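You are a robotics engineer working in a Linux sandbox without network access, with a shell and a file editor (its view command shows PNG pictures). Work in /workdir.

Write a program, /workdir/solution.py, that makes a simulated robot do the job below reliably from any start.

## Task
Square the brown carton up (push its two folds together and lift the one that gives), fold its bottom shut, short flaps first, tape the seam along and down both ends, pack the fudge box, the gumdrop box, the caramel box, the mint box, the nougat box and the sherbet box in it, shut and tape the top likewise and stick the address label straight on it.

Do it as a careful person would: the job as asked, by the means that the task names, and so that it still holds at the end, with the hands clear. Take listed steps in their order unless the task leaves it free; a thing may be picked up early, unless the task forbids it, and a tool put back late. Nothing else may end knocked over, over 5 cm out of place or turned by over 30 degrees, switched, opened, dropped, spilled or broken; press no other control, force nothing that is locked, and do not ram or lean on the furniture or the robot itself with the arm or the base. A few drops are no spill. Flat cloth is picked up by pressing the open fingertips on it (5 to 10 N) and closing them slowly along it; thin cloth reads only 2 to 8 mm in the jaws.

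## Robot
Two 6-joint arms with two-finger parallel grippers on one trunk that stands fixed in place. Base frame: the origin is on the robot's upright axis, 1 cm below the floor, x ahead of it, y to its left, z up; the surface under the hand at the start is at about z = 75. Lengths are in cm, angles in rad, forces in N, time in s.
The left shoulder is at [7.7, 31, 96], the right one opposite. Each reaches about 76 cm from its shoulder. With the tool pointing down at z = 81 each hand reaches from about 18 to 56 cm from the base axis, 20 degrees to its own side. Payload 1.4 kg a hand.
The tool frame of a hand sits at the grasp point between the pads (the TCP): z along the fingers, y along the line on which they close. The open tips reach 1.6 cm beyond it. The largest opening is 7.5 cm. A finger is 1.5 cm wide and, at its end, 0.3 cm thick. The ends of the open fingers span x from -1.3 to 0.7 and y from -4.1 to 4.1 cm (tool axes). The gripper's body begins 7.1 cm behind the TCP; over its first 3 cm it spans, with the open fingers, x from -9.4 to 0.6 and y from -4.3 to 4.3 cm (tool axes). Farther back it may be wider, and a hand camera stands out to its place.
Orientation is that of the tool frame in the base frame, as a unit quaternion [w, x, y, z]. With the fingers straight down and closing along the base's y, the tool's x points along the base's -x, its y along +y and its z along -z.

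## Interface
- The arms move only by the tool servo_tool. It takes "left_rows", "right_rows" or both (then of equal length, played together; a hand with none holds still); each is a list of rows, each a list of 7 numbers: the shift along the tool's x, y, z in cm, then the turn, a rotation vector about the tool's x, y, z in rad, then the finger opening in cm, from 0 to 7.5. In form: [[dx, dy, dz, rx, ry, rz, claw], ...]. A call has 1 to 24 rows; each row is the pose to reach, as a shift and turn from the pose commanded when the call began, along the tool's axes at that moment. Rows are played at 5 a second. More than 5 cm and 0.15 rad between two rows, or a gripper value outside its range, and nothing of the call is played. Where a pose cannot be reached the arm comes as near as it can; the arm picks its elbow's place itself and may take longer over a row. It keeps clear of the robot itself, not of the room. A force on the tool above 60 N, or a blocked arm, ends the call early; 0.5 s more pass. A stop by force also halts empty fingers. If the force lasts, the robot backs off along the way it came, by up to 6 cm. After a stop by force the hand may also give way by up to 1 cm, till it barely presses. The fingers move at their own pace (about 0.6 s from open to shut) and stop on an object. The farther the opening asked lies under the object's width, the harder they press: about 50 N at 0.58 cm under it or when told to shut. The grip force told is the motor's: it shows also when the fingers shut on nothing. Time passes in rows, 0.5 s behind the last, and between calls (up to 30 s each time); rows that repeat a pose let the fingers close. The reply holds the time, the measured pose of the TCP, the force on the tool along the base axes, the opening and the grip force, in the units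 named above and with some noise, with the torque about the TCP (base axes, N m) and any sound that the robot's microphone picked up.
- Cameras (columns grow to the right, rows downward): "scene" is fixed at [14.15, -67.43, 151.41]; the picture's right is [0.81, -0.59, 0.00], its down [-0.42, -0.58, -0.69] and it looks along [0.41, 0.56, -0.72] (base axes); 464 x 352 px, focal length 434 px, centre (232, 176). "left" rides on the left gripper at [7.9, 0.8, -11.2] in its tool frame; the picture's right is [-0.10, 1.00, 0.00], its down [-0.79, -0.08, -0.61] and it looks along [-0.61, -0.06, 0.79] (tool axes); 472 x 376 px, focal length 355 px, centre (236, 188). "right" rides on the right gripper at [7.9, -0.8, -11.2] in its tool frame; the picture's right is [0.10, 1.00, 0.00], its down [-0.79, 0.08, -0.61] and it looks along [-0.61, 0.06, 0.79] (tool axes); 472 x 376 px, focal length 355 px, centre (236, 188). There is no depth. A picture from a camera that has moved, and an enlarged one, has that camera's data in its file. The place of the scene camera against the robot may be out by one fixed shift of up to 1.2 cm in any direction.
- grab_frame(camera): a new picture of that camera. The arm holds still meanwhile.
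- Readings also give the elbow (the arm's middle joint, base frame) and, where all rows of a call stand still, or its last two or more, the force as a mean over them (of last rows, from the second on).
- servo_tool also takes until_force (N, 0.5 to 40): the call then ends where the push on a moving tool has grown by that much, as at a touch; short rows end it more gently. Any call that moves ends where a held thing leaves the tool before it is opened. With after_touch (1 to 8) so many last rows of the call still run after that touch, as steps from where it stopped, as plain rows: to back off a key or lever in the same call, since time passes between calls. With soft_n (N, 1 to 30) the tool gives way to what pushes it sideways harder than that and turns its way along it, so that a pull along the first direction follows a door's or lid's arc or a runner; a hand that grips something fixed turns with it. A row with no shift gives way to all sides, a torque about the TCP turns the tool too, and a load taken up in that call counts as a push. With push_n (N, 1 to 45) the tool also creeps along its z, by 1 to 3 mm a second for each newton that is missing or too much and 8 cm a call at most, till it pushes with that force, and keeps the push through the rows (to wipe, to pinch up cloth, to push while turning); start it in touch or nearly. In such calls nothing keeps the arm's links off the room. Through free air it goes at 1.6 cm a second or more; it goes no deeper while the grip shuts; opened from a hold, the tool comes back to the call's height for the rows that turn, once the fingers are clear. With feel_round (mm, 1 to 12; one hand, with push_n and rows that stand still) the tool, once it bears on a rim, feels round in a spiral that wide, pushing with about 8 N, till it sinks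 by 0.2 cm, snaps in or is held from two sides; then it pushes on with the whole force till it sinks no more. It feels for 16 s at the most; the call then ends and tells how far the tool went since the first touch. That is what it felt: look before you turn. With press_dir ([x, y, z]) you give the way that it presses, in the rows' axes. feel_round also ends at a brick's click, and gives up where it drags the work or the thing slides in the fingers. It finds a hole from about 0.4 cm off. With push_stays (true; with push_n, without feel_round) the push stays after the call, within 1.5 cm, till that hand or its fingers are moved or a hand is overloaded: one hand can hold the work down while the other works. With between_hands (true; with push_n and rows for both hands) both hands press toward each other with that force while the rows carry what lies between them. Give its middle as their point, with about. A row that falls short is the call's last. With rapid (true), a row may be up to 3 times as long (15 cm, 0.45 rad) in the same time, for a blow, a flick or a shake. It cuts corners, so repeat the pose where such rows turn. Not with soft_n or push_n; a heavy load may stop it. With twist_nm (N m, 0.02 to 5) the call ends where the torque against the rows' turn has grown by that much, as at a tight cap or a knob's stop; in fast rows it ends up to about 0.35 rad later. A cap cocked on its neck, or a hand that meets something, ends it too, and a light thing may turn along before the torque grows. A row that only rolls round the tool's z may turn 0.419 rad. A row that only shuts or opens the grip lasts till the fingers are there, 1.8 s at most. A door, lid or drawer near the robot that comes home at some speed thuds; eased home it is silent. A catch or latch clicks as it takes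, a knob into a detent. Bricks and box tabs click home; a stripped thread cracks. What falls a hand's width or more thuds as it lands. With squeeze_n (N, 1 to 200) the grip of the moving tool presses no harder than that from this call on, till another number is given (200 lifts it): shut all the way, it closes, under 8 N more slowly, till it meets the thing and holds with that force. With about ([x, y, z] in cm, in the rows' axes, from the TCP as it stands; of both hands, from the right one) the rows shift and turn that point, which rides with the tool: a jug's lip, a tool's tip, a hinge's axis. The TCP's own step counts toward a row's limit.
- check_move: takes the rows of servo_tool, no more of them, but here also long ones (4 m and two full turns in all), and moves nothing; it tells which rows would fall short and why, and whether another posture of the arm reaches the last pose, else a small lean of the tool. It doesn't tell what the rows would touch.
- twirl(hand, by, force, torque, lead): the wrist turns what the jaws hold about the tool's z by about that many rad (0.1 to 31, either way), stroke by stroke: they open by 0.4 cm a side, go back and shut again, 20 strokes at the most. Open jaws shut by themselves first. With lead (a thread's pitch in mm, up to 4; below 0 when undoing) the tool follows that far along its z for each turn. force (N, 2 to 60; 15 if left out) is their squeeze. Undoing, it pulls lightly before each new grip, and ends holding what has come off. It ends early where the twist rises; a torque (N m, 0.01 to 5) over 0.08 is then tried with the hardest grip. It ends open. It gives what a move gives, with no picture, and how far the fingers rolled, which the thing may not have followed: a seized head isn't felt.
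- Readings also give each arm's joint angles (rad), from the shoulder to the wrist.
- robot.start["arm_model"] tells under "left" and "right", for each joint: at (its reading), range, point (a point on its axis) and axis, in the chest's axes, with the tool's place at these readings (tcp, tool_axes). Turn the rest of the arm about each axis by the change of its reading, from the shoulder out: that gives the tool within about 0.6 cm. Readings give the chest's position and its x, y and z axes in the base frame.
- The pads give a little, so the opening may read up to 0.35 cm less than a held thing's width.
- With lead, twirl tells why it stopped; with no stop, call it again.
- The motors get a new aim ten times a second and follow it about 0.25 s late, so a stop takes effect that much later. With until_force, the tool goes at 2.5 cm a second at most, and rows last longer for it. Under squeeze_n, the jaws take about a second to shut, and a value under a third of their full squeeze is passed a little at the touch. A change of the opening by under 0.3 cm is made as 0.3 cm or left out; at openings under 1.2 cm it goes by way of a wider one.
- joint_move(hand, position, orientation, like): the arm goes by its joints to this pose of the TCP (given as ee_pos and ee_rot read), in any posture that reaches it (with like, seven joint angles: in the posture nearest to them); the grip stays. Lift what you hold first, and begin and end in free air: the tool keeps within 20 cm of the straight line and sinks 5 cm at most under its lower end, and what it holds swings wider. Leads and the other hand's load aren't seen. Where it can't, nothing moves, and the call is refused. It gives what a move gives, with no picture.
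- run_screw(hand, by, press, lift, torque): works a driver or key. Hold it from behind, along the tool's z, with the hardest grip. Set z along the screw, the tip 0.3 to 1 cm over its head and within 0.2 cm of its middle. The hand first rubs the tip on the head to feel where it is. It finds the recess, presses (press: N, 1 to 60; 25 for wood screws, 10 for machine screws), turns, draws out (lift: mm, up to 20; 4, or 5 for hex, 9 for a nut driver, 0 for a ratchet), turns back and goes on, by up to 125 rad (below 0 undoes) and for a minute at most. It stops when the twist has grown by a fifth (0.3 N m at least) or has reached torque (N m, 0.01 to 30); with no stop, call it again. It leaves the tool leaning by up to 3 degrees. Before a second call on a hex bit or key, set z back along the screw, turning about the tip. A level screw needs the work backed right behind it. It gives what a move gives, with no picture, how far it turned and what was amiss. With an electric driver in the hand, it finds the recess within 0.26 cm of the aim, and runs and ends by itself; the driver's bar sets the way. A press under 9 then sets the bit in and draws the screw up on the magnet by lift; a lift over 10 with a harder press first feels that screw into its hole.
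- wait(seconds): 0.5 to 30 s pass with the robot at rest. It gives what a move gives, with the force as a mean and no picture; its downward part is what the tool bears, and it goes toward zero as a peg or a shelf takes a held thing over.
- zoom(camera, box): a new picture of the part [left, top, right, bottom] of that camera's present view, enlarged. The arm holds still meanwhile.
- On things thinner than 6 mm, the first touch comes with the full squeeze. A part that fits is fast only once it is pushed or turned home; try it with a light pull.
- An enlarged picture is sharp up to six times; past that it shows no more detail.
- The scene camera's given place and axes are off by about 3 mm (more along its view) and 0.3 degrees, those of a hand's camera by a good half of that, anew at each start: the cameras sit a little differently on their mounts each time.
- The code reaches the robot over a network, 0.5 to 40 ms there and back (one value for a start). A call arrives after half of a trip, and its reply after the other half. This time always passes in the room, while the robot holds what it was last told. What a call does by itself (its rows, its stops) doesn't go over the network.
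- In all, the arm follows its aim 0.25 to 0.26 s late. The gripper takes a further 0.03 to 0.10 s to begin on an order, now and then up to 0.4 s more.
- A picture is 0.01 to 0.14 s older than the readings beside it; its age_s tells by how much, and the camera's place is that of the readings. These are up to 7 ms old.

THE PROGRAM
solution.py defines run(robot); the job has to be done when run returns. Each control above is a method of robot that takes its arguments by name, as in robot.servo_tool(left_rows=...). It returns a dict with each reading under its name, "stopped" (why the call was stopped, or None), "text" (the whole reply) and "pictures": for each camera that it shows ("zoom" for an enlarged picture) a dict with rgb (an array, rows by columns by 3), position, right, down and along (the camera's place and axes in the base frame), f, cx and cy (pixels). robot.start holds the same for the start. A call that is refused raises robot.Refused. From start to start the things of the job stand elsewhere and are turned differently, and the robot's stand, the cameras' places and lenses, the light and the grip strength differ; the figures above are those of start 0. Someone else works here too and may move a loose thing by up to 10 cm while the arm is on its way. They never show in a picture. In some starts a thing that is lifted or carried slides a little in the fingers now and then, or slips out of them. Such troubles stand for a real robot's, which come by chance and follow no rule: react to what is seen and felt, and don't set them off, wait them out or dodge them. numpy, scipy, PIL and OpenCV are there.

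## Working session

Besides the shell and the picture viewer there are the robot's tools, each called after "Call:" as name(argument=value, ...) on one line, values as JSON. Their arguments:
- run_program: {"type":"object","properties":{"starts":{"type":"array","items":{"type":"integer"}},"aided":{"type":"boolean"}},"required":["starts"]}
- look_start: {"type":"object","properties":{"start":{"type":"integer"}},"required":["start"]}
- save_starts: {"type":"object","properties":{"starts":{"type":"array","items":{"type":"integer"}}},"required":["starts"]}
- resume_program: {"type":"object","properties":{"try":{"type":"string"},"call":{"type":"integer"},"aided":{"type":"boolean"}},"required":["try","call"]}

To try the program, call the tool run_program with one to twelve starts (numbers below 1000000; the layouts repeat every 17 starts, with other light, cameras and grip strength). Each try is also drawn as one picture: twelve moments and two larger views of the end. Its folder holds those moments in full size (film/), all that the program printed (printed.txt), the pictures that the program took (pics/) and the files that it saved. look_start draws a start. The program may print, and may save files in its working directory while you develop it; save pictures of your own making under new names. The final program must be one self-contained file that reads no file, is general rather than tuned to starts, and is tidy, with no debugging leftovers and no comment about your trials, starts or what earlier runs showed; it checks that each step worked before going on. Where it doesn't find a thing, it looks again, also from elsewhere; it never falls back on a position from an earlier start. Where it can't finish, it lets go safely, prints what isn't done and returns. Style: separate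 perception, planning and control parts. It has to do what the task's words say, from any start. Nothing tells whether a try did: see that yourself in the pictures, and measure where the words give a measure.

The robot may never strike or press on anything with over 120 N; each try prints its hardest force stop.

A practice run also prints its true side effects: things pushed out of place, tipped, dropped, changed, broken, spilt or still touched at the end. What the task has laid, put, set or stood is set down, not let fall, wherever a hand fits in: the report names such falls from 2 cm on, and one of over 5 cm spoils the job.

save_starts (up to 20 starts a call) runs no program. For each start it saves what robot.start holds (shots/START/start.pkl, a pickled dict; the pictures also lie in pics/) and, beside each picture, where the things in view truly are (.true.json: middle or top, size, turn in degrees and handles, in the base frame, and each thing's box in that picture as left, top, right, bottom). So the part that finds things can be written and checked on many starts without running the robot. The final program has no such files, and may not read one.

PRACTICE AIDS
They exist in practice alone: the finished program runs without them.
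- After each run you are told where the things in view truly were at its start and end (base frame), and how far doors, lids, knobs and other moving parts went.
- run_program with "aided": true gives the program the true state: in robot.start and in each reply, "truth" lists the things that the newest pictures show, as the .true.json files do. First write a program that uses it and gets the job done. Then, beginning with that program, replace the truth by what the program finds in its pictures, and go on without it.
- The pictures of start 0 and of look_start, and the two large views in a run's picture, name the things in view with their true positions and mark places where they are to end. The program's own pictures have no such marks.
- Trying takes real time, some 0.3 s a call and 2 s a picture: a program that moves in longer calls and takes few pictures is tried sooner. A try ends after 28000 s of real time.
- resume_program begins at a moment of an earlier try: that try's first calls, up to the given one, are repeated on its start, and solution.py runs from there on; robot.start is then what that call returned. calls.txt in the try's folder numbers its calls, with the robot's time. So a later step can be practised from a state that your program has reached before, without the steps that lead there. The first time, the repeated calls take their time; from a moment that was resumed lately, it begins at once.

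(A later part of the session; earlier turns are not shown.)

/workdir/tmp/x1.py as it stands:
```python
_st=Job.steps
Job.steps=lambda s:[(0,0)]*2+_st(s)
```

```bash
cd /workdir; cat src/f_planning.py src/g_plans.py
```

```text
# =============================================================================================
# Planning: postures and routes that keep clear of things
# =============================================================================================

ATTITUDES = pose(axes=Rotation.random(24000, random_state=1).as_matrix())
ATTITUDES = ATTITUDES[ATTITUDES[:, 2, 2] < 0.1]         # the fingers never need to point up


@dataclass(frozen=True)
class Room:
    """What an arm has to keep clear of. Only the fingers may touch what is `grasped`."""
    table: float
    blocks: tuple = ()
    grasped: tuple = ()
    balls: tuple = ()

    def plus(self, blocks=(), grasped=()):
        return replace(self, blocks=self.blocks + tuple(blocks), grasped=self.grasped + tuple(grasped))

    def clearances(self, middles, radii):
        """For each ball."""
        distance = middles[..., 2] - self.table
        for block in (PEDESTAL, TRUNK, *self.blocks):
            distance = np.minimum(distance, block.distance(middles))
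        unfingered = np.s_[..., :-2 * len(FINGER_BALLS)]
        for block in self.grasped:
            distance[unfingered] = np.minimum(distance, block.distance(middles))[unfingered]
        return np.minimum(distance - radii, (self.apart(middles, radii) - 2.5) / 2 if self.balls else np.inf)

    def apart(self, middles, radii):
        """For each ball, how far it is from the other arm."""
        return (cdist(middles.reshape(-1, 3), self.balls[0]) - self.balls[1]).min(-1).reshape(middles.shape[:-1]) - radii


def rate_paths(arm, paths, rooms, gap, touching=2, load=None):
    """Comfort of each path of tool poses: its joint margin, or less where it passes close to a thing.

    `rooms` is one room, or one for each pose. The last `touching` balls of the fingers may touch.
    """
    joints, margins = arm.solve(paths)
    comfort = np.minimum(margins.min(-1), 0.35)
    comfort[np.abs(np.diff(joints, axis=-2, prepend=joints[:, :1])).max((-1, -2)) > 2] = -1
    for index in range(paths.shape[1]):
        room = rooms[index] if isinstance(rooms, list) else rooms
        alive = comfort > 0
        if not alive.any():
            break
        clearances = room.clearances(*arm.balls(joints[alive, index], gap, load))[:, :-touching or None]
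        comfort[alive] = np.minimum(comfort[alive], 0.15 + 0.2 * clearances.min(-1))
    return np.where(comfort > 0, comfort, -np.inf)


def best_of(comfort, what):
    if not np.isfinite(comfort).any():
        raise Trouble(f'no way to {what}')
    return int(np.argmax(comfort))


def plan_route(arm, start, goal, room, gap, load):
    """Joint postures from start to goal that keep 3 cm clear, less only near ends that are closer."""
    ends = np.array([start, goal])
    end_places = place_of(arm.tool(ends))
    end_clearances = room.clearances(*arm.balls(ends, gap, load))

    def slack(corners):
        parts = (1 - np.cos(np.linspace(0, np.pi, 22)))[:, None] / 2
        joints = corners[:, :-1, None] + parts * np.diff(corners, axis=1)[:, :, None]
        tool, (shoulder, _, _, root, _) = arm.chain(joints)
        away = norm(place_of(tool)[..., None, :] - end_places)
        wanted = np.minimum(3, (end_clearances - 0.3 + 0.2 * away[..., None]).min(-2))
        wanted = np.minimum(wanted, 1 + 0.2 * away.min(-1, keepdims=True))
        ahead = ((root - shoulder) * unit(shoulder - place_of(arm.base))).sum(-1) - 6
        return np.minimum((room.clearances(*arm.balls(joints, gap, load)) - wanted).min(-1), ahead).min((1, 2))

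    dice = np.random.default_rng(0)
    best = np.linspace(start, goal, 4)
    best_slack = slack(best[None])[0]
    for attempt, spread in enumerate(np.linspace(0.15, 1, 24)):
        if best_slack >= 0:
            break
        if attempt % 3 == 2:
            middles = best[1:3] + dice.normal(0, 0.1, (40, 2, 6))
        else:
            parts = dice.uniform([[0], [0.6]], [[0.4], [1]], (40, 2, 1))
            lift = dice.uniform(0, 1.5 * spread, (40, 1, 1)) * [0, -0.6, -0.4, 0.3, 0, 0]
            middles = start + parts * (goal - start) + lift + dice.normal(0, 0.4 * spread, (40, 2, 6))
        middles = np.clip(middles, JOINT_RANGE[0] + [0.5, 0.6, 0.5, 0.1, 0.1, 0.1], JOINT_RANGE[1] - [0.5, *[0.1] * 5])
        corners = np.concatenate([np.tile(start, (40, 1, 1)), middles, np.tile(goal, (40, 1, 1))], 1)
        slacks = slack(corners)
        index = np.argmax(100 * np.minimum(slacks, 0) - norm(np.diff(corners, axis=1)).sum(1))
        if slacks[index] > best_slack:
            best, best_slack = corners[index], slacks[index]
    if best_slack < -1:
        raise Trouble('no clear route for the arm')
    return np.vstack([np.linspace(first, second, int(np.abs(second - first).max() / 0.01) + 2)
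                      for first, second in zip(best, best[1:])])


def viewpoints(hand, arm, target, distances, room, steepness=45):
    """Postures from which the hand's camera looks past the fingertips at the target."""
    camera = hand_camera(hand)
    sight = ATTITUDES[:, :3, :3] @ camera[:3, :3] @ unit([0, -0.2, 1])
    steep = sight[:, 2] < -sin(steepness)
    ranges = np.random.default_rng(0).uniform(*distances, (steep.sum(), 1))
    tools = pose(target - sight[steep] * ranges, ATTITUDES[steep, :3, :3]) @ pose(-place_of(camera))
    joints, margins = arm.solve(tools)
    joints = joints[(margins > 0.12) & (np.abs(joints[:, 0]) < 1.3) & (joints[:, 1] > -0.3)]
    return joints[room.clearances(*arm.balls(joints, OPEN)).min(-1) > 3.5]


def spread_out(choices, start):
    """One posture from each set, all as unlike as can be, in an order that is short to travel."""
    chosen = [start]
    for joints in choices:
        if len(joints):
            chosen.append(joints[norm((joints[:, None] - chosen) * [1, 1, 1, 1, 1, 0.5]).min(1).argmax()])
    tour, left = chosen[:1], chosen[1:]
    while left:
        tour.append(left.pop(int(np.argmin(norm(left - tour[-1])))))
    return tour[1:]


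def room_of(place, *without):
    return Room(place.table, tuple(block for thing in place.things(*without) for block in thing.blocks()))


def plan_stroke(arm, points, rooms, pointing, gap=0., steadiness=3.):
    """Poses that lead the fingertip through the points, each clear of its room, with little turning."""
    attitudes = ATTITUDES[ATTITUDES[:, :3, 2] @ unit(pointing) > 0.1]
    stages = []
    for point, room in zip(points, rooms):
        joints, margins = arm.solve(fingertip_at(point, attitudes))
        index = np.flatnonzero(margins > 0.04)
        clearance = room.clearances(*arm.balls(joints[index], gap))[:, :-2].min(-1, initial=0.8)
        index, clearance = index[clearance > -0.8], clearance[clearance > -0.8]
        if not len(index):
            raise Trouble('the fingertip cannot get to where it has to push')
        worth = 4 * np.minimum(margins[index], 0.3) + 2 * clearance + 0.7 * attitudes[index, :3, 2] @ unit(pointing)
        best = np.argsort(-worth)[:900]
        stages.append((joints[index[best]], worth[best]))
    total, steps = stages[0][1], []
    for (before, _), (after, worth) in zip(stages, stages[1:]):
        options = total[:, None] - steadiness * cdist(before, after, 'sqeuclidean')
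        total = options.max(0) + worth
        steps.append(options.argmax(0))
    picks = [total.argmax()]
    for step in steps[::-1]:
        picks.append(step[picks[-1]])
    return arm.tool(np.array([joints[pick] for (joints, _), pick in zip(stages, picks[::-1])]))


def plan_touch(arm, frames, rooms, force, slippery=False):
    """Poses in which a shut fingertip, unturned, can exert the force at the origin of each of the upright frames.

    A slippery touch avoids the tip's edge on the camera's side, where the pads lie bare.
    """
    sides, _, facing = (unit(force) @ ATTITUDES[:, :3, :3]).T
    usable = (facing > 0.4) & (sides < (0.05 if slippery else 1))
    paths = np.array(frames) @ fingertip_at(np.zeros(3), ATTITUDES[usable])[:, None]
    comfort = rate_paths(arm, paths, rooms, 0, 4)
    alive = np.isfinite(comfort)
    strain = joint_margin(arm.straining(paths[alive], (frames[0][:3, :3] @ force, FINGERTIP))).min(1) + 0.05
    comfort[alive] = np.where(strain > 0, np.minimum(comfort[alive], strain), -np.inf)
    return paths[best_of(comfort + 0.4 * facing[usable], 'put a fingertip there')]


# =============================================================================================
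# Planning: where to work, and how to take hold of each thing
# =============================================================================================

def from_above(tools, height):
    """Paths that come straight down to the tool poses."""
    return np.stack([shift(z=height) @ tools, tools], -3)


def gun_grasp(hanging):
    """The tool in the gun's frame: plainly from above, or the other way round so that the gun can hang."""
    return shift(10, 0, -0.8) @ (rot_y(165) @ rot_z(180) if hanging else rot_y(175))


def gun_load(grasp):
    return np.c_[apply(inverse(grasp), Gun.BALLS[:, :3]), Gun.BALLS[:, 3]]


def gun_on_seam(carton, along, up, dip):
    """The gun's pose with its roller at this place in the seam's plane; at a dip of 90 it hangs plumb."""
    return carton.frame @ shift(along, 0, up) @ rot_x(90) @ rot_z(-dip) @ pose(-Gun.ROLLER)


TAB = 5.7                           # how far the tape goes down each end
FIRST_DIP, LAST_DIP = 98, 46


def plan_work_spot(arms, place, upright):
    """Where the carton stands on the table and the gun can go along all of its seam.

    The seam points just past the left shoulder, so that the left arm can reach along the gun's far side.
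    """
    shoulder = place_of(arms['left'].base)
    x, y, past = grid(np.arange(40, 53, 1), np.arange(-20, 15, 1.5), [1, 3, 5, 8])
    yaw = bearing([x - shoulder[0], y - shoulder[1]]) + past
    spots = Carton(x, y, place.table, yaw, place.carton.scale, corner=90, lying=False, other_end_shut=upright)
    wall, grasp = spots.end + Gun.ROLLER_RADIUS, gun_grasp(hanging=True)
    stations = ((wall + 4, -TAB, FIRST_DIP), (wall + 2, 3, FIRST_DIP), (0, 3, 75), (-wall, 3, LAST_DIP), (-wall - 1, -TAB, LAST_DIP))
    paths = np.stack([gun_on_seam(spots, along, spots.top + up, dip) @ grasp for along, up, dip in stations], 1)
    room = room_of(place, place.carton, place.gun, *place.boxes.values())
    ground = spots.patch((-12.5, 12.5), (-9, 9))
    merit = (rate_paths(arms['right'], paths, room, 2.2, 0, gun_load(grasp)) - 0.02 * np.abs(past - 5)
             + 0.06 * np.minimum(place.inside_edges(ground).min(1), 1.5)
             + 0.04 * np.minimum(distance_to([place.label, place.board], ground).min(1), 8))
    merit -= 0.03 * np.maximum(norm((spots.place - shoulder)[:, :2]), 44) if upright else 0.004 * np.hypot(x - 42, y + 7)
    return spots.moved_to(spots.frame[best_of(merit, 'tape the carton anywhere on the table')])


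def plan_gun_rest(arm, place, spot):
    """Where the gun can lie out of the way, turned so that either grasp reaches it."""
    x, y, yaw = grid(np.arange(12, 42, 2), np.arange(-76, -44, 2), np.arange(0, 80, 6))
    guns = replace(place.gun, x=x, y=y, yaw=yaw)
    room = room_of(place, place.gun)
    comfort = np.minimum(*(rate_paths(arm, from_above(guns.own_frame @ gun_grasp(hanging), 11), room, OPEN)
                           for hanging in (False, True)))
    ground = np.concatenate([guns.patch((0, 13), (-1, 1)), guns.patch((14, 31), (-4.5, 7.5))], 1)
    merit = (comfort + 0.1 * np.minimum(place.inside_edges(guns.patch((11, 27), (-2, 5))).min(1), 5)
             + 0.1 * np.minimum(distance_to(place.things(place.gun), ground).min(1), 4)
             + 0.015 * np.minimum(norm(ground - spot.point(14, 0, 0)).min(1), 22)
             - 0.004 * norm(guns.point(15, 0, 0) - place.gun.point(15, 0, 0)))
    return guns.moved_to(guns.frame[best_of(merit, 'lay the tape gun down within reach')])


def plan_squaring_spot(place, spot):
    """Where to slide the flat carton, with room at both folds for a finger."""
    carton = place.carton
    x, y, yaw = grid(np.arange(38, 52, 1.5), np.arange(-22, 12, 2), np.arange(-100, -74, 5))
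    ways = [replace(carton, x=carton.x + part * (x - carton.x), y=carton.y + part * (y - carton.y),
                    yaw=carton.yaw + part * (yaw - carton.yaw)) for part in (0.2, 0.5, 0.8, 1)]
    fixed, goals = [place.label, place.gun, place.board], ways[-1]
    space = [distance_to(fixed, way.patch((-21, 21), (-14, 14))).min(1) for way in ways]
    merit = (np.minimum(np.min(space, 0), 2) + np.minimum(space[-1], 4)
             + np.minimum(distance_to(fixed, goals.point(22, 0, 1.5)), 7)
             + np.minimum(place.inside_edges(goals.patch((-21, 4), (-14, 14))).min(1), 0)
             - 0.1 * np.hypot(x - spot.x + 1, y - spot.y) - 0.05 * np.abs(yaw + 87))
    return goals.moved_to(goals.frame[merit.argmax()])


def fold_touch(carton, hand, pitch, corner=0., up=0., out=0.):
    """A fingertip at the lying carton's left fold, or at its right one as that swings up to `corner`."""
    half = (carton.length + carton.width * cos(carton.corner)) / 2
    along = -half - CARD - out if hand == 'left' else carton.length - half + carton.width * cos(corner) + 2 * CARD + out
    height = up + (hand == 'right') * carton.width * sin(corner)
    lean = np.maximum(28, 0.75 * (corner - 40)) if hand == 'left' else 15 + np.clip(0.1 * (corner - 20), 0, 7)
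    return fingertip_at(carton.point(along, 0, height), carton.frame @ rot_y(-lean) @ rot_z(90) @ rot_y(180 - pitch))


def straddling_gap(corner):
    """Past the upright, the fingers open with the fold, so that their pads do not lock it."""
    return 6.6 * sin(max(corner, 104) / 2)


def fold_straddle(carton, pitch, corner, up, out=0.):
    """The open fingers astride the raised right fold, with one tip at each of the walls that meet there."""
    lean, gap = min(38, 90 - corner / 2), straddling_gap(corner)
    slope, drop = max(corner, 90 - lean), gap * sin(lean)
    fold = carton.length / 2 + carton.width * (cos(corner) - cos(carton.corner) / 2) + CARD
    along = fold - max(drop - up, 0) * cos(slope) / sin(slope) - gap / 2 * cos(lean)
    height = carton.width * sin(corner) + 2 * CARD - drop / 2
    return fingertip_at(carton.point(along + out, 0, height + up), carton.frame @ rot_y(lean) @ rot_z(90) @ rot_y(180 - pitch))


def plan_straddle(arm, carton, stations, room):
    pitches = np.arange(-10, 51, 5)
    paths = np.stack([fold_straddle(carton, pitches, *station) for station in stations], 1)
    return paths[best_of(rate_paths(arm, paths, room, 6) - 0.003 * np.abs(pitches - 5), 'reach the carton\'s fold')]


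def plan_fold_pitch(arm, hand, cartons, corners, room):
    """The forward pitch at which a hand keeps its fold within reach."""
    pitches = np.arange(-10, 51, 5)
    paths = np.stack([fold_touch(carton, hand, pitches, corner, up, 1.5)
                      for carton in cartons for corner in corners for up in (4, 0.5)], 1)
    return pitches[best_of(rate_paths(arm, paths, room, 0) - 0.003 * np.abs(pitches - 15), 'reach the carton\'s fold')]


def flap_pinch(carton, name, along, slant, flip, depth, angle=None):
    """The tool with its pads on both faces of a flap, the fingers slanting along its crease."""
    return carton.flap_frame(name, angle) @ shift(along, 0, carton.flap - depth) @ rot_y(180 - slant) @ rot_z(flip)


PINCH_GAP = 4.5


def plan_pinch(arm, name, states, room, middling=0.004):
    """Poses of a pinch that holds a flap through states of the carton; the first and last are clear of it.

    A state is a pair: a motion of the whole carton, and the carton that it is applied to.
    """
    half = states[0][1].span(name) / 2 - 2.5
    along, slant, flip, depth = grid(np.linspace(-half, half, 9), np.arange(-80, 81, 8), [0, 180], [1.2, 2.2])
    pinches = [motion @ flap_pinch(carton, name, along, slant, flip, depth) for motion, carton in states]
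    rooms = []
    for motion, carton in states:
        blocks = [Block(motion @ block.frame, block.half) for block in carton.blocks()]
        flap = blocks.pop(4 + FLAPS.index(name))
        rooms.append(room.plus(blocks, [flap]))
    comfort, ends = rate_paths(arm, np.stack(pinches, 1), rooms, 0, 0), []
    for end in (0, -1):
        (motion, carton), flap = states[end], rooms[end].grasped[-1]
        below = (pinches[end][:, :3, :3] @ FINGER_BALLS[:, :3].T).swapaxes(1, 2) @ -flap.frame[:3, 2] + FINGER_BALLS[:, 3]
        ends.append(motion @ flap_pinch(carton, name, along, slant, flip, -1.2 - below.max(1)))
        comfort = np.minimum(comfort, rate_paths(arm, np.stack([ends[-1], pinches[end]], 1), rooms[end], PINCH_GAP, 0) + 0.05)
    best = best_of(comfort - middling * np.abs(along) - 0.001 * np.abs(slant) + 0.06 * depth, 'pinch the flap')
    return np.array([tools[best] for tools in (ends[0], *pinches, ends[1])])


def folding(carton, name, angle):
    """States of the carton while one flap is folded to the angle."""
    return [(np.eye(4), replace(carton, **{name: now})) for now in np.linspace(getattr(carton, name), angle, 5)]


def standing_up(lying, goal, bend):
    """States of a lying carton that is lifted by its upper flap, set on an edge, and tipped upright at the goal."""
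    upright, half_width = replace(lying, lying=False), lying.width / 2 + CARD
    first = lying.frame @ shift(y=lying.flap / 2 - lying.rim / 2)
    last = goal.frame @ shift(y=-half_width)
    states = [(np.eye(4), replace(lying, F=-bend))]
    for tilt, part, lift in ((75, 0, 1), (60, 0.15, 2.5), (50, 0.6, 2.5), (43, 1, 2), (43, 1, -0.2), (30, 1, -0.2),
                             (15, 1, -0.1), (0, 1, 0)):
        tipped = rot_x(tilt) @ shift(y=half_width)
        swing = min(0, apply(tipped, [0, half_width, lying.rim])[1])
        motion = blend(first, last, part) @ shift(0, -swing, lift) @ tipped
        states.append((motion @ inverse(upright.frame), replace(upright, F=-bend * tilt / 90)))
    return states


def rolling(carton, goal):
    """Motions that tilt a standing carton onto its far edge, draw it back, and lay it over that edge at the goal."""
    first, last = carton.frame @ shift(y=carton.width / 2 + CARD), goal.frame @ shift(y=-carton.top / 2)
    stages = [(0, 0, 0), (10, 0, 0), (10, 1, 0), *((tilt, 1, -0.9) for tilt in (28, 44, 60, 75, 90))]
    return [blend(first, last, part) @ shift(z=lift) @ rot_x(-tilt) @ inverse(first) for tilt, part, lift in stages]


ROLLING_SQUEEZE = 14


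def plan_roll(arm, hand, carton, goal, room):
    """Poses of the fingertip on this hand's end wall; the first and last are clear of it.

    It is so far to the near side that the carton's own weight turns it about the two fingertips.
    """
    motions = rolling(carton, goal)
    frames, rooms = [], []
    for motion, out in [(motions[0], 3), *((motion, 0) for motion in motions), (motions[-1], 3)]:
        moved = motion @ carton.frame
        frames.append(pose(apply(moved, [SIDE[hand] * (carton.end + out), -5, 14])) @ rot_z(bearing(moved[:3, 0])))
        rooms.append(room.plus(Block(motion @ block.frame, block.half) for block in carton.blocks()))
    return plan_touch(arm, frames, rooms, -SIDE[hand] * ROLLING_SQUEEZE * X, slippery=True)


def box_grasps(box, along, pitch, flip, roll=0, skew=0):
    """Tool poses in the box's frame, as low as the table lets the fingertips go."""
    low = 0.6 + 1.6 * cos(pitch) + 1.1 * np.abs(sin(pitch)) + 4 * np.abs(sin(roll))
    return shift(along, 0, np.maximum(low, box.size[2] - 1)) @ rot_z(flip + skew) @ rot_x(roll) @ rot_y(180 + pitch)


def box_load(box, in_tool):
    """Balls that cover a box whose frame has this pose in the tool's."""
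    radius = box.size[2] / 2
    return np.c_[apply(in_tool, rectangle(*np.abs(box.size[:2] - 2 * radius)) + radius * UP), np.full(4, radius + 0.3)]


def plan_transfer(arms, box, goals, merits, room, goal_room, release, height):
    """The hand, the goal frame, and the poses at which to take the box and to set it down there."""
    along, pitch, flip = grid(np.linspace(-1, 1, 5) * (box.size[0] / 2 - 1.5), np.arange(-80, 81, 10), [0, 180])
    roll, skew = grid([0, -10, 10], [0, -8, 8, -16, 16, -24, 24])
    picks = box.frame @ box_grasps(box, along[:, None], pitch[:, None], flip[:, None], roll, skew)
    plans = []
    for hand, arm in arms.items():
        comfort = rate_paths(arm, from_above(picks.reshape(-1, 4, 4), 5), room.plus(grasped=box.blocks()), OPEN, 0)
        comfort = comfort.reshape(picks.shape[:2]) - 0.012 * np.abs(roll) - 0.0003 * skew ** 2
        usable = np.flatnonzero(np.isfinite(comfort).any(1))
        if len(usable):
            puts = goals[:, None] @ box_grasps(box, along[usable], pitch[usable], flip[usable])
            ease = rate_paths(arm, from_above(puts.reshape(-1, 4, 4), height), goal_room, release, 0).reshape(len(goals), -1)
            merit = ease + merits[:, None] + (comfort.max(1) - 0.025 * np.abs(along) - 0.0007 * np.abs(pitch))[usable]
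            goal, index = np.unravel_index(merit.argmax(), merit.shape)
            plans.append((merit.max(), hand, goals[goal], picks[usable[index], comfort[usable[index]].argmax()],
                          puts[goal, index]))
    return plans[best_of(np.array([plan[0] for plan in plans]), 'move the box')][1:]


def free_spots(box, place, busy):
    """Frames at the left hand's side where the box is clear of the busy ground, and the merit of each."""
    x, y, turn = grid(np.arange(22, 62, 2), np.arange(8, 62, 2), [-50, -25, 0, 25, 50])
    boxes = replace(box, x=x, y=y, yaw=bearing([x - 6, y - 30]) + turn)
    ground = boxes.patch((-4, 4), (-4, 4), 4)
    space = distance_to(place.things(box), ground).min(1)
    apart = cdist(boxes.place, busy).min(1) - 5
    merit = 0.04 * np.minimum(space, 2.5) + 0.02 * np.minimum(apart, 6) - 0.006 * np.abs(np.hypot(x - 6, y - 30) - 36)
    merit[(space < 0.5) | (apart < 0) | (place.inside_edges(boxes.place) < 6)] = -np.inf
    best = np.argsort(-merit)[:80]
    return boxes.frame[best], merit[best]


def plan_flap_push(arm, hand, name, states, rooms, across=0.):
    """Poses in which a shut fingertip hovers before a short flap, and then has it in each later state of the carton."""
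    frames = [states[0].flap_frame(name, getattr(states[0], name) - 22)] + [state.flap_frame(name) for state in states[1:]]
    points = [apply(frame, [0, -0.35, 6.6]) + states[0].way(0, across, 0) for frame in frames]
    return plan_stroke(arm, points, [room.plus(state.blocks()) for room, state in zip(rooms, states)],
                       states[0].way(-0.5 * SIDE[hand], 0, -1))


def plan_flap_press(arm, carton, name, room):
    """Poses in which the open fingers come astride a creased flap, and the outer one's pad takes it down."""
    along, lean, pitch, flip = grid([0, -2.5, -5], np.arange(-35, 31, 5), np.arange(-50, 51, 5), [0, 180])
    axes, now = (carton.hinge(name) @ rot_x(-lean) @ rot_y(180 - pitch))[:, :3, :3], getattr(carton, name)
    stations = [(now - 16, 11), (now - 15, 7.3), *np.linspace((now - 3, 7.3), (90, 5.8), 5), (45, 11)]
    paths = np.stack([pose(apply(carton.flap_frame(name, angle), [0, -CARD / 2, out]) + carton.way(along, 0, 0), axes)
                      @ shift(y=PINCH_GAP / 2) @ rot_z(flip) @ pose(-FINGERTIP) for angle, out in stations], 1)
    comfort = rate_paths(arm, paths, room.plus(carton.blocks(name + 'LR')), PINCH_GAP, 4)
    return paths[best_of(comfort - 0.004 * np.abs(lean) - 0.002 * np.abs(pitch) + 0.01 * along, 'press the flap down')]


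def plan_seam_hold(arm, carton, room):
    """The open fingers with one tip on each shut long flap, near the left end."""
    along, pitch, skew, flip = grid([-6, -7.5, -9], np.arange(0, 51, 5), [0, -10, 10, -20, 20], [0, 180])
    tools = fingertip_at(carton.point(along, 0, carton.top), carton.frame @ rot_z(skew) @ rot_y(180 - pitch) @ rot_z(flip))
    comfort = rate_paths(arm, from_above(tools, 7), room, OPEN)
    return tools[best_of(comfort - 0.003 * np.abs(pitch - 25) - 0.004 * np.abs(skew), 'hold the flaps down')]
```

```bash
cd /workdir; cat src/h_control.py src/z_dev.py; ./build tmp/x1.py
```

```text
# =============================================================================================
# Control: driving the two arms
# =============================================================================================

class Hands:
    """Moves the tools to true poses; the arm models turn these into what the motors should read."""

    def __init__(self, robot):
        self.robot = robot
        self.reading = dict(robot.start)
        self.ideal = {hand: Arm(hand) for hand in HANDS}
        self.arm = dict(self.ideal)
        self.order = {hand: self.read_pose(hand) for hand in HANDS}
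        self.gap = dict.fromkeys(HANDS, OPEN)
        self.load = dict.fromkeys(HANDS)
        self.pinching = dict.fromkeys(HANDS, False)
        self.holding_down = dict.fromkeys(HANDS, False)

    def call(self, control, **arguments):
        try:
            reply = getattr(self.robot, control)(**arguments)
        except self.robot.Refused as refusal:
            raise Trouble(f'{control} was refused: {refusal}') from refusal
        self.reading.update(reply)
        return reply

    def read_pose(self, hand):
        w, x, y, z = self.reading[f'{hand}_ee_rot']
        return pose(self.reading[f'{hand}_ee_pos'], Rotation.from_quat([x, y, z, w]).as_matrix())

    def joints(self, hand):
        return self.ideal[hand].solve(self.read_pose(hand))[0]

    def ordered_joints(self, hand):
        return self.ideal[hand].solve(self.order[hand])[0]

    def tool(self, hand):
        return self.arm[hand].tool(self.joints(hand))

    def fingertip(self, hand):
        return apply(self.tool(hand), FINGERTIP)

    def opening(self, hand):
        return self.reading[f'{hand}_finger_gap']

    def busy(self, hand):
        return self.pinching[hand] or self.holding_down[hand]

    def balls(self, hand):
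        return self.arm[hand].balls(self.joints(hand), self.opening(hand), self.load[hand])

    def pressing(self, hand, tool, force):
        return self.arm[hand].exerting(tool, (force, FINGERTIP))

    def wait(self, seconds):
        self.call('wait', seconds=seconds)

    def move(self, step=3., turn=0.13, **goals):
        """Straight through the poses given for each hand, by at most `step` and `turn` a row."""
        corners = {hand: [self.order[hand]] for hand in goals}
        for hand, tools in goals.items():
            joints, margins = self.arm[hand].solve(np.reshape(tools, (-1, 4, 4)))
            if margins.min() < -0.08:
                raise Trouble(f'a pose is out of the {hand} arm\'s reach')
            corners[hand] += list(self.ideal[hand].tool(np.clip(joints, *JOINT_RANGE)))
        paths = {hand: [] for hand in goals}
        for legs in zip(*(zip(poses, poses[1:]) for poses in corners.values())):
            count = 1 + int(max(max(norm(place_of(second) - place_of(first)) / step,
                                    norm(turn_between(first, second)) / turn) for first, second in legs))
            for hand, leg in zip(goals, legs):
                paths[hand] += [blend(*leg, (index + 1) / count) for index in range(count)]
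        self.play(paths)

    def play(self, paths, **options):
        count = len(next(iter(paths.values())))
        for batch in np.array_split(np.arange(count), -(-count // 24)):
            rows = {f'{hand}_rows': [self.row(hand, path[index]) for index in batch] for hand, path in paths.items()}
            stopped = self.call('servo_tool', **rows, **options)['stopped']
            for hand, path in paths.items():
                self.order[hand] = self.read_pose(hand) if stopped else path[batch[-1]]
            if stopped:
                raise Trouble(f'a move was stopped: {stopped}')

    def row(self, hand, target):
        offset = apply(inverse(self.order[hand]), place_of(target))
        return [*offset.tolist(), *turn_between(self.order[hand], target).tolist(), float(self.gap[hand])]

    def grip(self, squeeze=200, **gaps):
        gaps = {hand: gap for hand, gap in gaps.items() if gap != self.gap[hand]}
        if gaps:
            self.gap.update(gaps)
            self.play({hand: [self.order[hand]] * (1 if squeeze == 200 else 6) for hand in gaps}, squeeze_n=squeeze)

    def pinch(self, hand):
        self.pinching[hand] = True
        self.grip(**{hand: 0})

    def unpinch(self, hand, clear):
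        self.grip(**{hand: PINCH_GAP})
        self.pinching[hand] = False
        self.move(**{hand: clear}, step=2)

    def draw_back(self, hand, distance, way=None):
        """Along the fingers or the given way, as far as the arm can."""
        tool = self.tool(hand)
        tools = pose(np.outer(np.linspace(0, distance, 9), -tool[:3, 2] if way is None else unit(way))) @ tool
        self.move(**{hand: tools[max(0, np.cumprod(self.arm[hand].solve(tools)[1] > -0.02).sum() - 1)]}, step=2)

    def travel(self, hand, goal, room, step=4.5):
        """To a tool pose or a posture, round whatever is in the room."""
        arm = self.arm[hand]
        if goal.ndim == 2:
            goal, margin = arm.solve(goal)
            if margin < -0.03:
                raise Trouble(f'a goal is out of the {hand} arm\'s reach')
        start = self.ordered_joints(hand)
        if np.abs(goal - start).max() < 0.003:
            return
        room = replace(room, balls=self.balls(OTHER[hand]))
        poses = self.ideal[hand].tool(plan_route(arm, start, goal, room, self.opening(hand), self.load[hand]))
        path = [poses[0]]
        for before, after in zip(poses, poses[1:]):
            if norm(place_of(after) - place_of(path[-1])) > step or norm(turn_between(path[-1], after)) > 0.032 * step:
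                path.append(before)
        self.play({hand: path[1:] + [poses[-1]]})


# ---- development harness (not in the final build) ----
import pickle, time, traceback
np.set_printoptions(precision=2, suppress=True, linewidth=160)
class Spy:
    def __init__(s, robot):
        s.r=robot; s.start=robot.start; s.Refused=robot.Refused; s.n=0; s.truth={}; s.fresh={}; s.log=[]; s.take(robot.start); s.said=set(); s.pics=0
    def take(s, r):
        s.last=r
        if 'truth' in r: s.fresh.update({t['name']:t for t in r['truth']}); s.truth.update(s.fresh)
    def __getattr__(s, name):
        def f(**k):
            s.n+=1; r=getattr(s.r,name)(**k)
            if name in('servo_tool','wait') and 'travel' not in [f.name for f in traceback.extract_stack()]: s.fresh={}
            s.take(r)
            if name in('grab_frame','zoom'): s.pics+=1
            for l in r['text'].split('\n'):
                if not l.startswith(('left_','right_','clock','chest','left joints allow','right joints allow')) and 'times; it has' not in l and l.strip() and l!='taken' and 'rip' not in l.split(): print(f'   [{s.n}]',l[:140])
            return r
        return f
import json, os, sys
CFG=json.load(open('/workdir/dev.json'))
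WALLS={'front':(0,8.65),'back':(0,-8.65),'left':(-12.2,0),'right':(12.2,0)}
def true_carton(F):
    """middle, yaw, tilt, angles from the true state"""
    g=lambda n:F.get('brown carton '+n); A={n.split()[2][0]+n.split()[3][0]:t['now'] for n,t in F.items() if 'now' in t and n.startswith('brown')}
    th=A.get('rw',A.get('lw',180-A.get('bw',np.nan))); A['rw']=th; th=90 if np.isnan(th) else th; P,Q=[],[]
    for w,(x,y) in WALLS.items():
        c=np.array([x-y*cos(th),y*sin(th),0]); t=F.get('brown carton') if w=='front' else g(w+' wall'); d=np.array([np.sign(y),0,0]) if y else np.sign(x)*np.array([cos(th),-sin(th),0])
        if t: P.append(c); Q.append(t['centre'])
        for e,s in (('bottom',-1),('top',1)):
            t=g(f'{w} {e} flap')
            if t: p=c+[0,0,s*(4.7 if x else 5.07)]; P+=[p,p+8*s*d]; Q+=[t['pivot'],np.array(t['pivot'])+8*np.array(t['axis'])]
    if len(P)<3: return None
    P,Q=np.array(P,float),np.array(Q,float); R=Rotation.align_vectors(Q-Q.mean(0),P-P.mean(0))[0].as_matrix()
    true_carton.R=R
    return Q.mean(0)-R@P.mean(0),wrap(bearing(R[:,0])+90,180)-90,np.degrees(np.arccos(min(1,abs(R[2,2])))),A
def tc(tag=''):
    t=true_carton(SPY.fresh)
    if t is None: return tag+' (no truth)'
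    m,yaw,tilt,A=t; m=apply(JOB.dev['G'],m); end='t' if JOB.place.carton.other_end_shut else 'b'
    return f"{tag} T({m[0]:.1f},{m[1]:.1f},{yaw+bearing(JOB.dev['G'][:3,0]):.0f}) t{tilt:.0f} c{A.get('rw',A.get('lw',0)):.0f} "+' '.join(f'{k}{v:.0f}' for k,v in sorted(A.items()) if k[1]!='w' and abs(v)>1.5 and (k[1]==end or abs(v-90)>4))
def dbg(tag='',size=50,at=None):
    v=JOB.eyes.close_up(JOB.place.carton.point(0,0,12) if at is None else at,size); cv2.imwrite(f'dbg{SPY.n:04d}.png',np.clip(np.exp(v.level)-4,0,255).astype(np.uint8)[...,::-1] if 'zoom' not in SPY.last['pictures'] else SPY.last['pictures']['zoom']['rgb'][...,::-1])
    if tag!='': print('  ',SPY.n,tc(str(tag)))
def lag(tag='',hs=HANDS):
    h=JOB.hands; R=JOB.place.carton.frame[:3,:3]; F=lambda v,n=1:' '.join(f'{x:.{n}f}' for x in v)
    print('  ',SPY.n,tag,*[f"| {k[0]} tip {F(apply(inverse(JOB.place.carton.frame),h.fingertip(k)))} lag {F((apply(h.order[k],FINGERTIP)-apply(h.read_pose(k),FINGERTIP))@R)} F {F(np.array(h.reading[k+'_contact_force'])@R,0)}" for k in hs])
def _wrap(cls,name,after):
    f=getattr(cls,name)
    def g(s,*a,**k):
        r=f(s,*a,**k); after(s,r,*a); return r
    setattr(cls,name,g)
def _seen(s,c,*a):
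    if CFG.get('v',1) and 'G' in JOB.dev: print(f"  {SPY.n} see({c.x:.1f},{c.y:.1f},{c.yaw:.0f}) c{c.corner:.0f} "+' '.join(f'{n}{getattr(c,n):.0f}' for n in FLAPS if abs(getattr(c,n))>1.5),tc('|'))
_wrap(Eyes,'look_at_carton',_seen)
SHOTS=[]
_wrap(Eyes,'shoot',lambda s,r,*a:SHOTS.append(r))
def _logged(name):
    f=getattr(Eyes,name)
    def g(s,*a,**k):
        import copy
        del SHOTS[:]; before=copy.deepcopy(s.place); r=None
        try: r=f(s,*a,**k); return r
        finally:
            if SPY: save(f'look{SPY.n:04d}.pkl',dict(name=name,before=before,a=a,k=k,shots=SHOTS,r=r,truth=SPY.fresh,cal=s.calibration,G=JOB.dev.get('G')))
    setattr(Eyes,name,g)
for _n in ('look_at_carton','look_at_box','look_at_gun'): _logged(_n)
def _surveyed(s,r):
    t=SPY.truth.get('brown carton'); c=s.place.carton
    if t: m=apply(pose(t['centre'])@rot_z(t['yaw']),[8.5,0,0]); m[2]=t['foot_top_z'][0]; JOB.dev['G']=c.frame@inverse(pose(m)@rot_z(t['yaw']))
_wrap(Eyes,'survey',_surveyed)
class _P(pickle.Pickler):
    def persistent_id(s,o):
        if isinstance(o,Spy): return 'SPY'
        if isinstance(o,type) and globals().get(o.__name__) is o: return o.__name__
class _U(pickle.Unpickler):
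    def persistent_load(s,p): return globals()[p]
def save(name,o): _P(open(name,'wb')).dump(o)
def restore(name): return _U(open(name,'rb')).load()
SPY=None
def run(robot):
    global SPY,JOB
    SPY=Spy(robot); first=0; key=lambda r:[r['clock'],r['left_ee_pos'],r['right_ee_pos']]
    if robot.start['clock']>0:
        import glob
        for f in sorted(glob.glob('/workdir/runs/*/mark*.json'))[::-1]:
            k=json.load(open(f))
            if abs(k[0]-robot.start['clock'])<.3 and np.allclose(k[1:],key(robot.start)[1:],atol=.15): break
        else: print('no mark',key(robot.start)); return
        JOB,first,SPY.n,T=restore(f[:-4]+'pkl'); SPY.truth={**T,**SPY.truth}; N=Job(SPY)
        for a,b in ((JOB,N),(JOB.hands,N.hands),(JOB.eyes,N.eyes),(JOB.place,N.place)): a.__dict__.update({**b.__dict__,**a.__dict__})
    else: JOB=Job(SPY); JOB.dev={}
    for i,(what,step) in enumerate(JOB.steps()):
        if i<first: continue
        t0=time.process_time()
        try: step()
        except Exception as e:
            print('FAILED',what,SPY.n,repr(e),' < '.join(f'{f.name}:{f.lineno}' for f in traceback.extract_tb(e.__traceback__)[::-1][:5])); save('fail.pkl',JOB)
            if 'G' in JOB.dev: dbg('end')
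            return
        print(f'#{i} {what[:14]} @{SPY.n} {time.process_time()-t0:.0f}s'); save(f'mark{i}.pkl',(JOB,i+1,SPY.n,SPY.truth)); json.dump(key(JOB.hands.reading),open(f'mark{i}.json','w'))
        if i>=CFG.get('until',99): break


def tips():
    t=true_carton(SPY.fresh); h=JOB.hands
    return ' '.join(str(np.round(h.fingertip(k)[2]-JOB.place.table,1)) for k in HANDS)+' z%.1f'%(apply(JOB.dev['G'],t[0])[2]-JOB.place.table)+' inK '+' '.join(str(np.round(true_carton.R.T@(apply(inverse(JOB.dev['G']),h.fingertip(k))-t[0]),1)) for k in HANDS)
```

Call:
resume_program(try="063_start13", call=375, aided=true)

```text
start 13: the program ran to its end; ended at 785 s after 48 calls; force stops 0; side effects: none; picture: runs/065_start13/film.png
truly, at the start (base frame, cm): brown carton middle [40.6, -4.5, 73.3], turned -95.0 degrees; fudge box middle [58.2, 24.9, 74.7], turned 73.0 degrees; brown carton inside top [36.2, -4.1, 81.9], turned -95.0 degrees; gumdrop box middle [30.4, 27.7, 74.4], turned 48.0 degrees; caramel box middle [35.7, 16.3, 74.6], turned -63.0 degrees; mint box middle [46.1, 28.1, 74.2], turned 93.0 degrees; nougat box middle [65.1, 12.2, 74.4], turned 136.0 degrees; sherbet box middle [58.8, -7.6, 74.5], turned -169.0 degrees; address label middle [55.5, -41.4, 80.6], turned -95.0 degrees; brown carton left bottom flap middle [32.0, -0.2, 74.0], turned to 0.0 degrees (shut 90.0, open 0.0); brown carton left wall middle [40.9, -1.0, 74.0], turned to 2.0 degrees (shut 90.0, open 0.0); brown carton front bottom flap middle [31.3, -3.7, 73.3], turned to 0.0 degrees (shut 90.0, open 0.0); brown carton back bottom flap middle [29.8, -20.6, 74.2], turned to 0.0 degrees (shut 90.0, open 0.0); brown carton left top flap middle [49.9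, -1.7, 74.0], turned to 0.0 degrees (shut 90.0, open 0.0); brown carton right bottom flap middle [29.9, -24.1, 73.6], turned to -0.0 degrees (shut 90.0, open 0.0); brown carton back wall middle [39.2, -21.4, 74.2], turned to 178.0 degrees (shut 90.0, open 0.0)
truly, at the end (base frame, cm): brown carton middle [44.7, 12.4, 78.3], turned -30.0 degrees; fudge box middle [58.2, 24.9, 74.7], turned 73.0 degrees; gumdrop box middle [30.4, 27.7, 74.4], turned 48.0 degrees; caramel box middle [39.7, 41.6, 74.6], turned -45.0 degrees; nougat box middle [65.1, 12.2, 74.4], turned 136.0 degrees; sherbet box middle [49.9, 39.7, 74.5], turned -127.0 degrees; address label middle [55.5, -41.4, 80.6], turned -95.0 degrees; brown carton left top flap middle [29.9, 10.9, 87.3], turned to 0.1 degrees (shut 90.0, open 0.0); brown carton front top flap middle [44.7, 12.4, 87.7], turned to 0.1 degrees (shut 90.0, open 0.0); brown carton left wall middle [29.9, 10.9, 78.3], turned to 88.9 degrees (shut 90.0, open 0.0); brown carton back top flap middle [36.3, -2.7, 87.7], turned to 1.2 degrees (shut 90.0, open 0.0); brown carton left bottom flap middle [33.7, 8.8, 73.7], turned to 89.9 degrees (shut 90.0, open 0.0); brown carton back wall middle [36.2, -2.8, 78.3], turned to 91.1 degrees (shut 90.0, open 0.0); brown carton right top flap middle [51.0, -1.3, 87.3], turned to -0.0 degrees (shut 90.0, open 0.0); brown carton front bottom flap middle [42.5, 8.6, 73.3], turned to 90.0 degrees (shut 90.0, open 0.0); brown carton back bottom flap middle [38.4, 0.9, 73.3], turned to 90.2 degrees (shut 90.0, open 0.0)
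truly, parts that move: brown carton left bottom flap turns from 90 (shut) to 0 (open) degrees: 0 at the start, 0 to 90 on the way, 89.9 at the end; brown carton left wall turns from 90 (shut) to 0 (open) degrees: 2 at the start, 2 to 88.9 on the way, 88.9 at the end; brown carton front bottom flap turns from 90 (shut) to 0 (open) degrees: 0 at the start, 0 to 90.1 on the way, 90 at the end; brown carton back bottom flap turns from 90 (shut) to 0 (open) degrees: 0 at the start, 0 to 90.3 on the way, 90.2 at the end; brown carton left top flap turns from 90 (shut) to 0 (open) degrees: 0 at the start, 0 to 0.1 on the way, 0.1 at the end; brown carton right bottom flap turns from 90 (shut) to 0 (open) degrees: -0 at the start, -0 to 91.1 on the way, 90 at the end; brown carton back wall turns from 90 (shut) to 0 (open) degrees: 178 at the start, 91.1 to 178 on the way, 91.1 at the end; brown carton right wall turns from 90 (shut) to 0 (open) degrees: 88.9 at the start, 88.9 to 88.9 on the way, 88.9 at the end
   [array([-0.41, -0.47,  0.79]), array([-0.17,  0.86,  0.48])]
0  T(42.1,-6.3,-44) t0 c89 b 13.8 13.1 z13.6 inK [-12.7   5.   -0.2] [12.4  5.1  0.6]
1  T(42.0,-6.3,-44) t0 c89 b 14.2 13.2 z13.7 inK [-12.2   4.5  -0.5] [11.8  5.2  0.5]
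2  T(43.6,-4.5,-43) t7 c89 b 15.5 15.9 z15.2 inK [-12.3   4.5  -0.5] [11.8  5.1  0.5]
3  T(32.3,-13.0,-35) t9 c89  15.9 15.5 z15.0 inK [-12.2   4.6  -0.4] [12.   5.1  0.6]
4  T(35.0,-9.9,-33) t26 c89  18.5 17.6 z16.1 inK [-12.2   4.4  -0.4] [11.9  4.9  0.6]
5  T(37.8,-6.2,-33) t42 c89  19.4 18.5 z15.9 inK [-12.2   4.3  -0.5] [11.8  4.7  0.5]
6  T(40.2,-2.5,-34) t63 c89  17.9 17.8 z13.8 inK [-12.3   4.2  -0.7] [11.7  4.6  0.4]
7  T(42.0,0.5,-35) t77 c89 b 16.1 15.9 z11.7 inK [-12.3   4.2  -0.8] [11.7  4.6  0.3]
8  T(43.9,2.8,-34) t90 c89 b 13.0 13.4 z8.9 inK [-12.3   4.1  -0.9] [11.6  4.5  0.1]
9  T(44.0,2.9,-34) t90 c89 b 12.9 12.8 z8.8 inK [-12.6   4.1  -0.5] [12.4  4.  -0.1]
10  T(44.0,2.9,-34) t90 c89 b 12.9 12.9 z8.8 inK [-15.1   4.1  -0.6] [14.6  4.  -0.3]
  406 see(41.6,-0.5,-34) c91  | T(44.0,2.9,-34) t90 c89 
#14 lay it on its  @406 2s
  423 see(40.7,5.2,-29) c90 F2 | T(40.6,4.9,-30) t0 c89 
#15 stand it on it @423 1s
```

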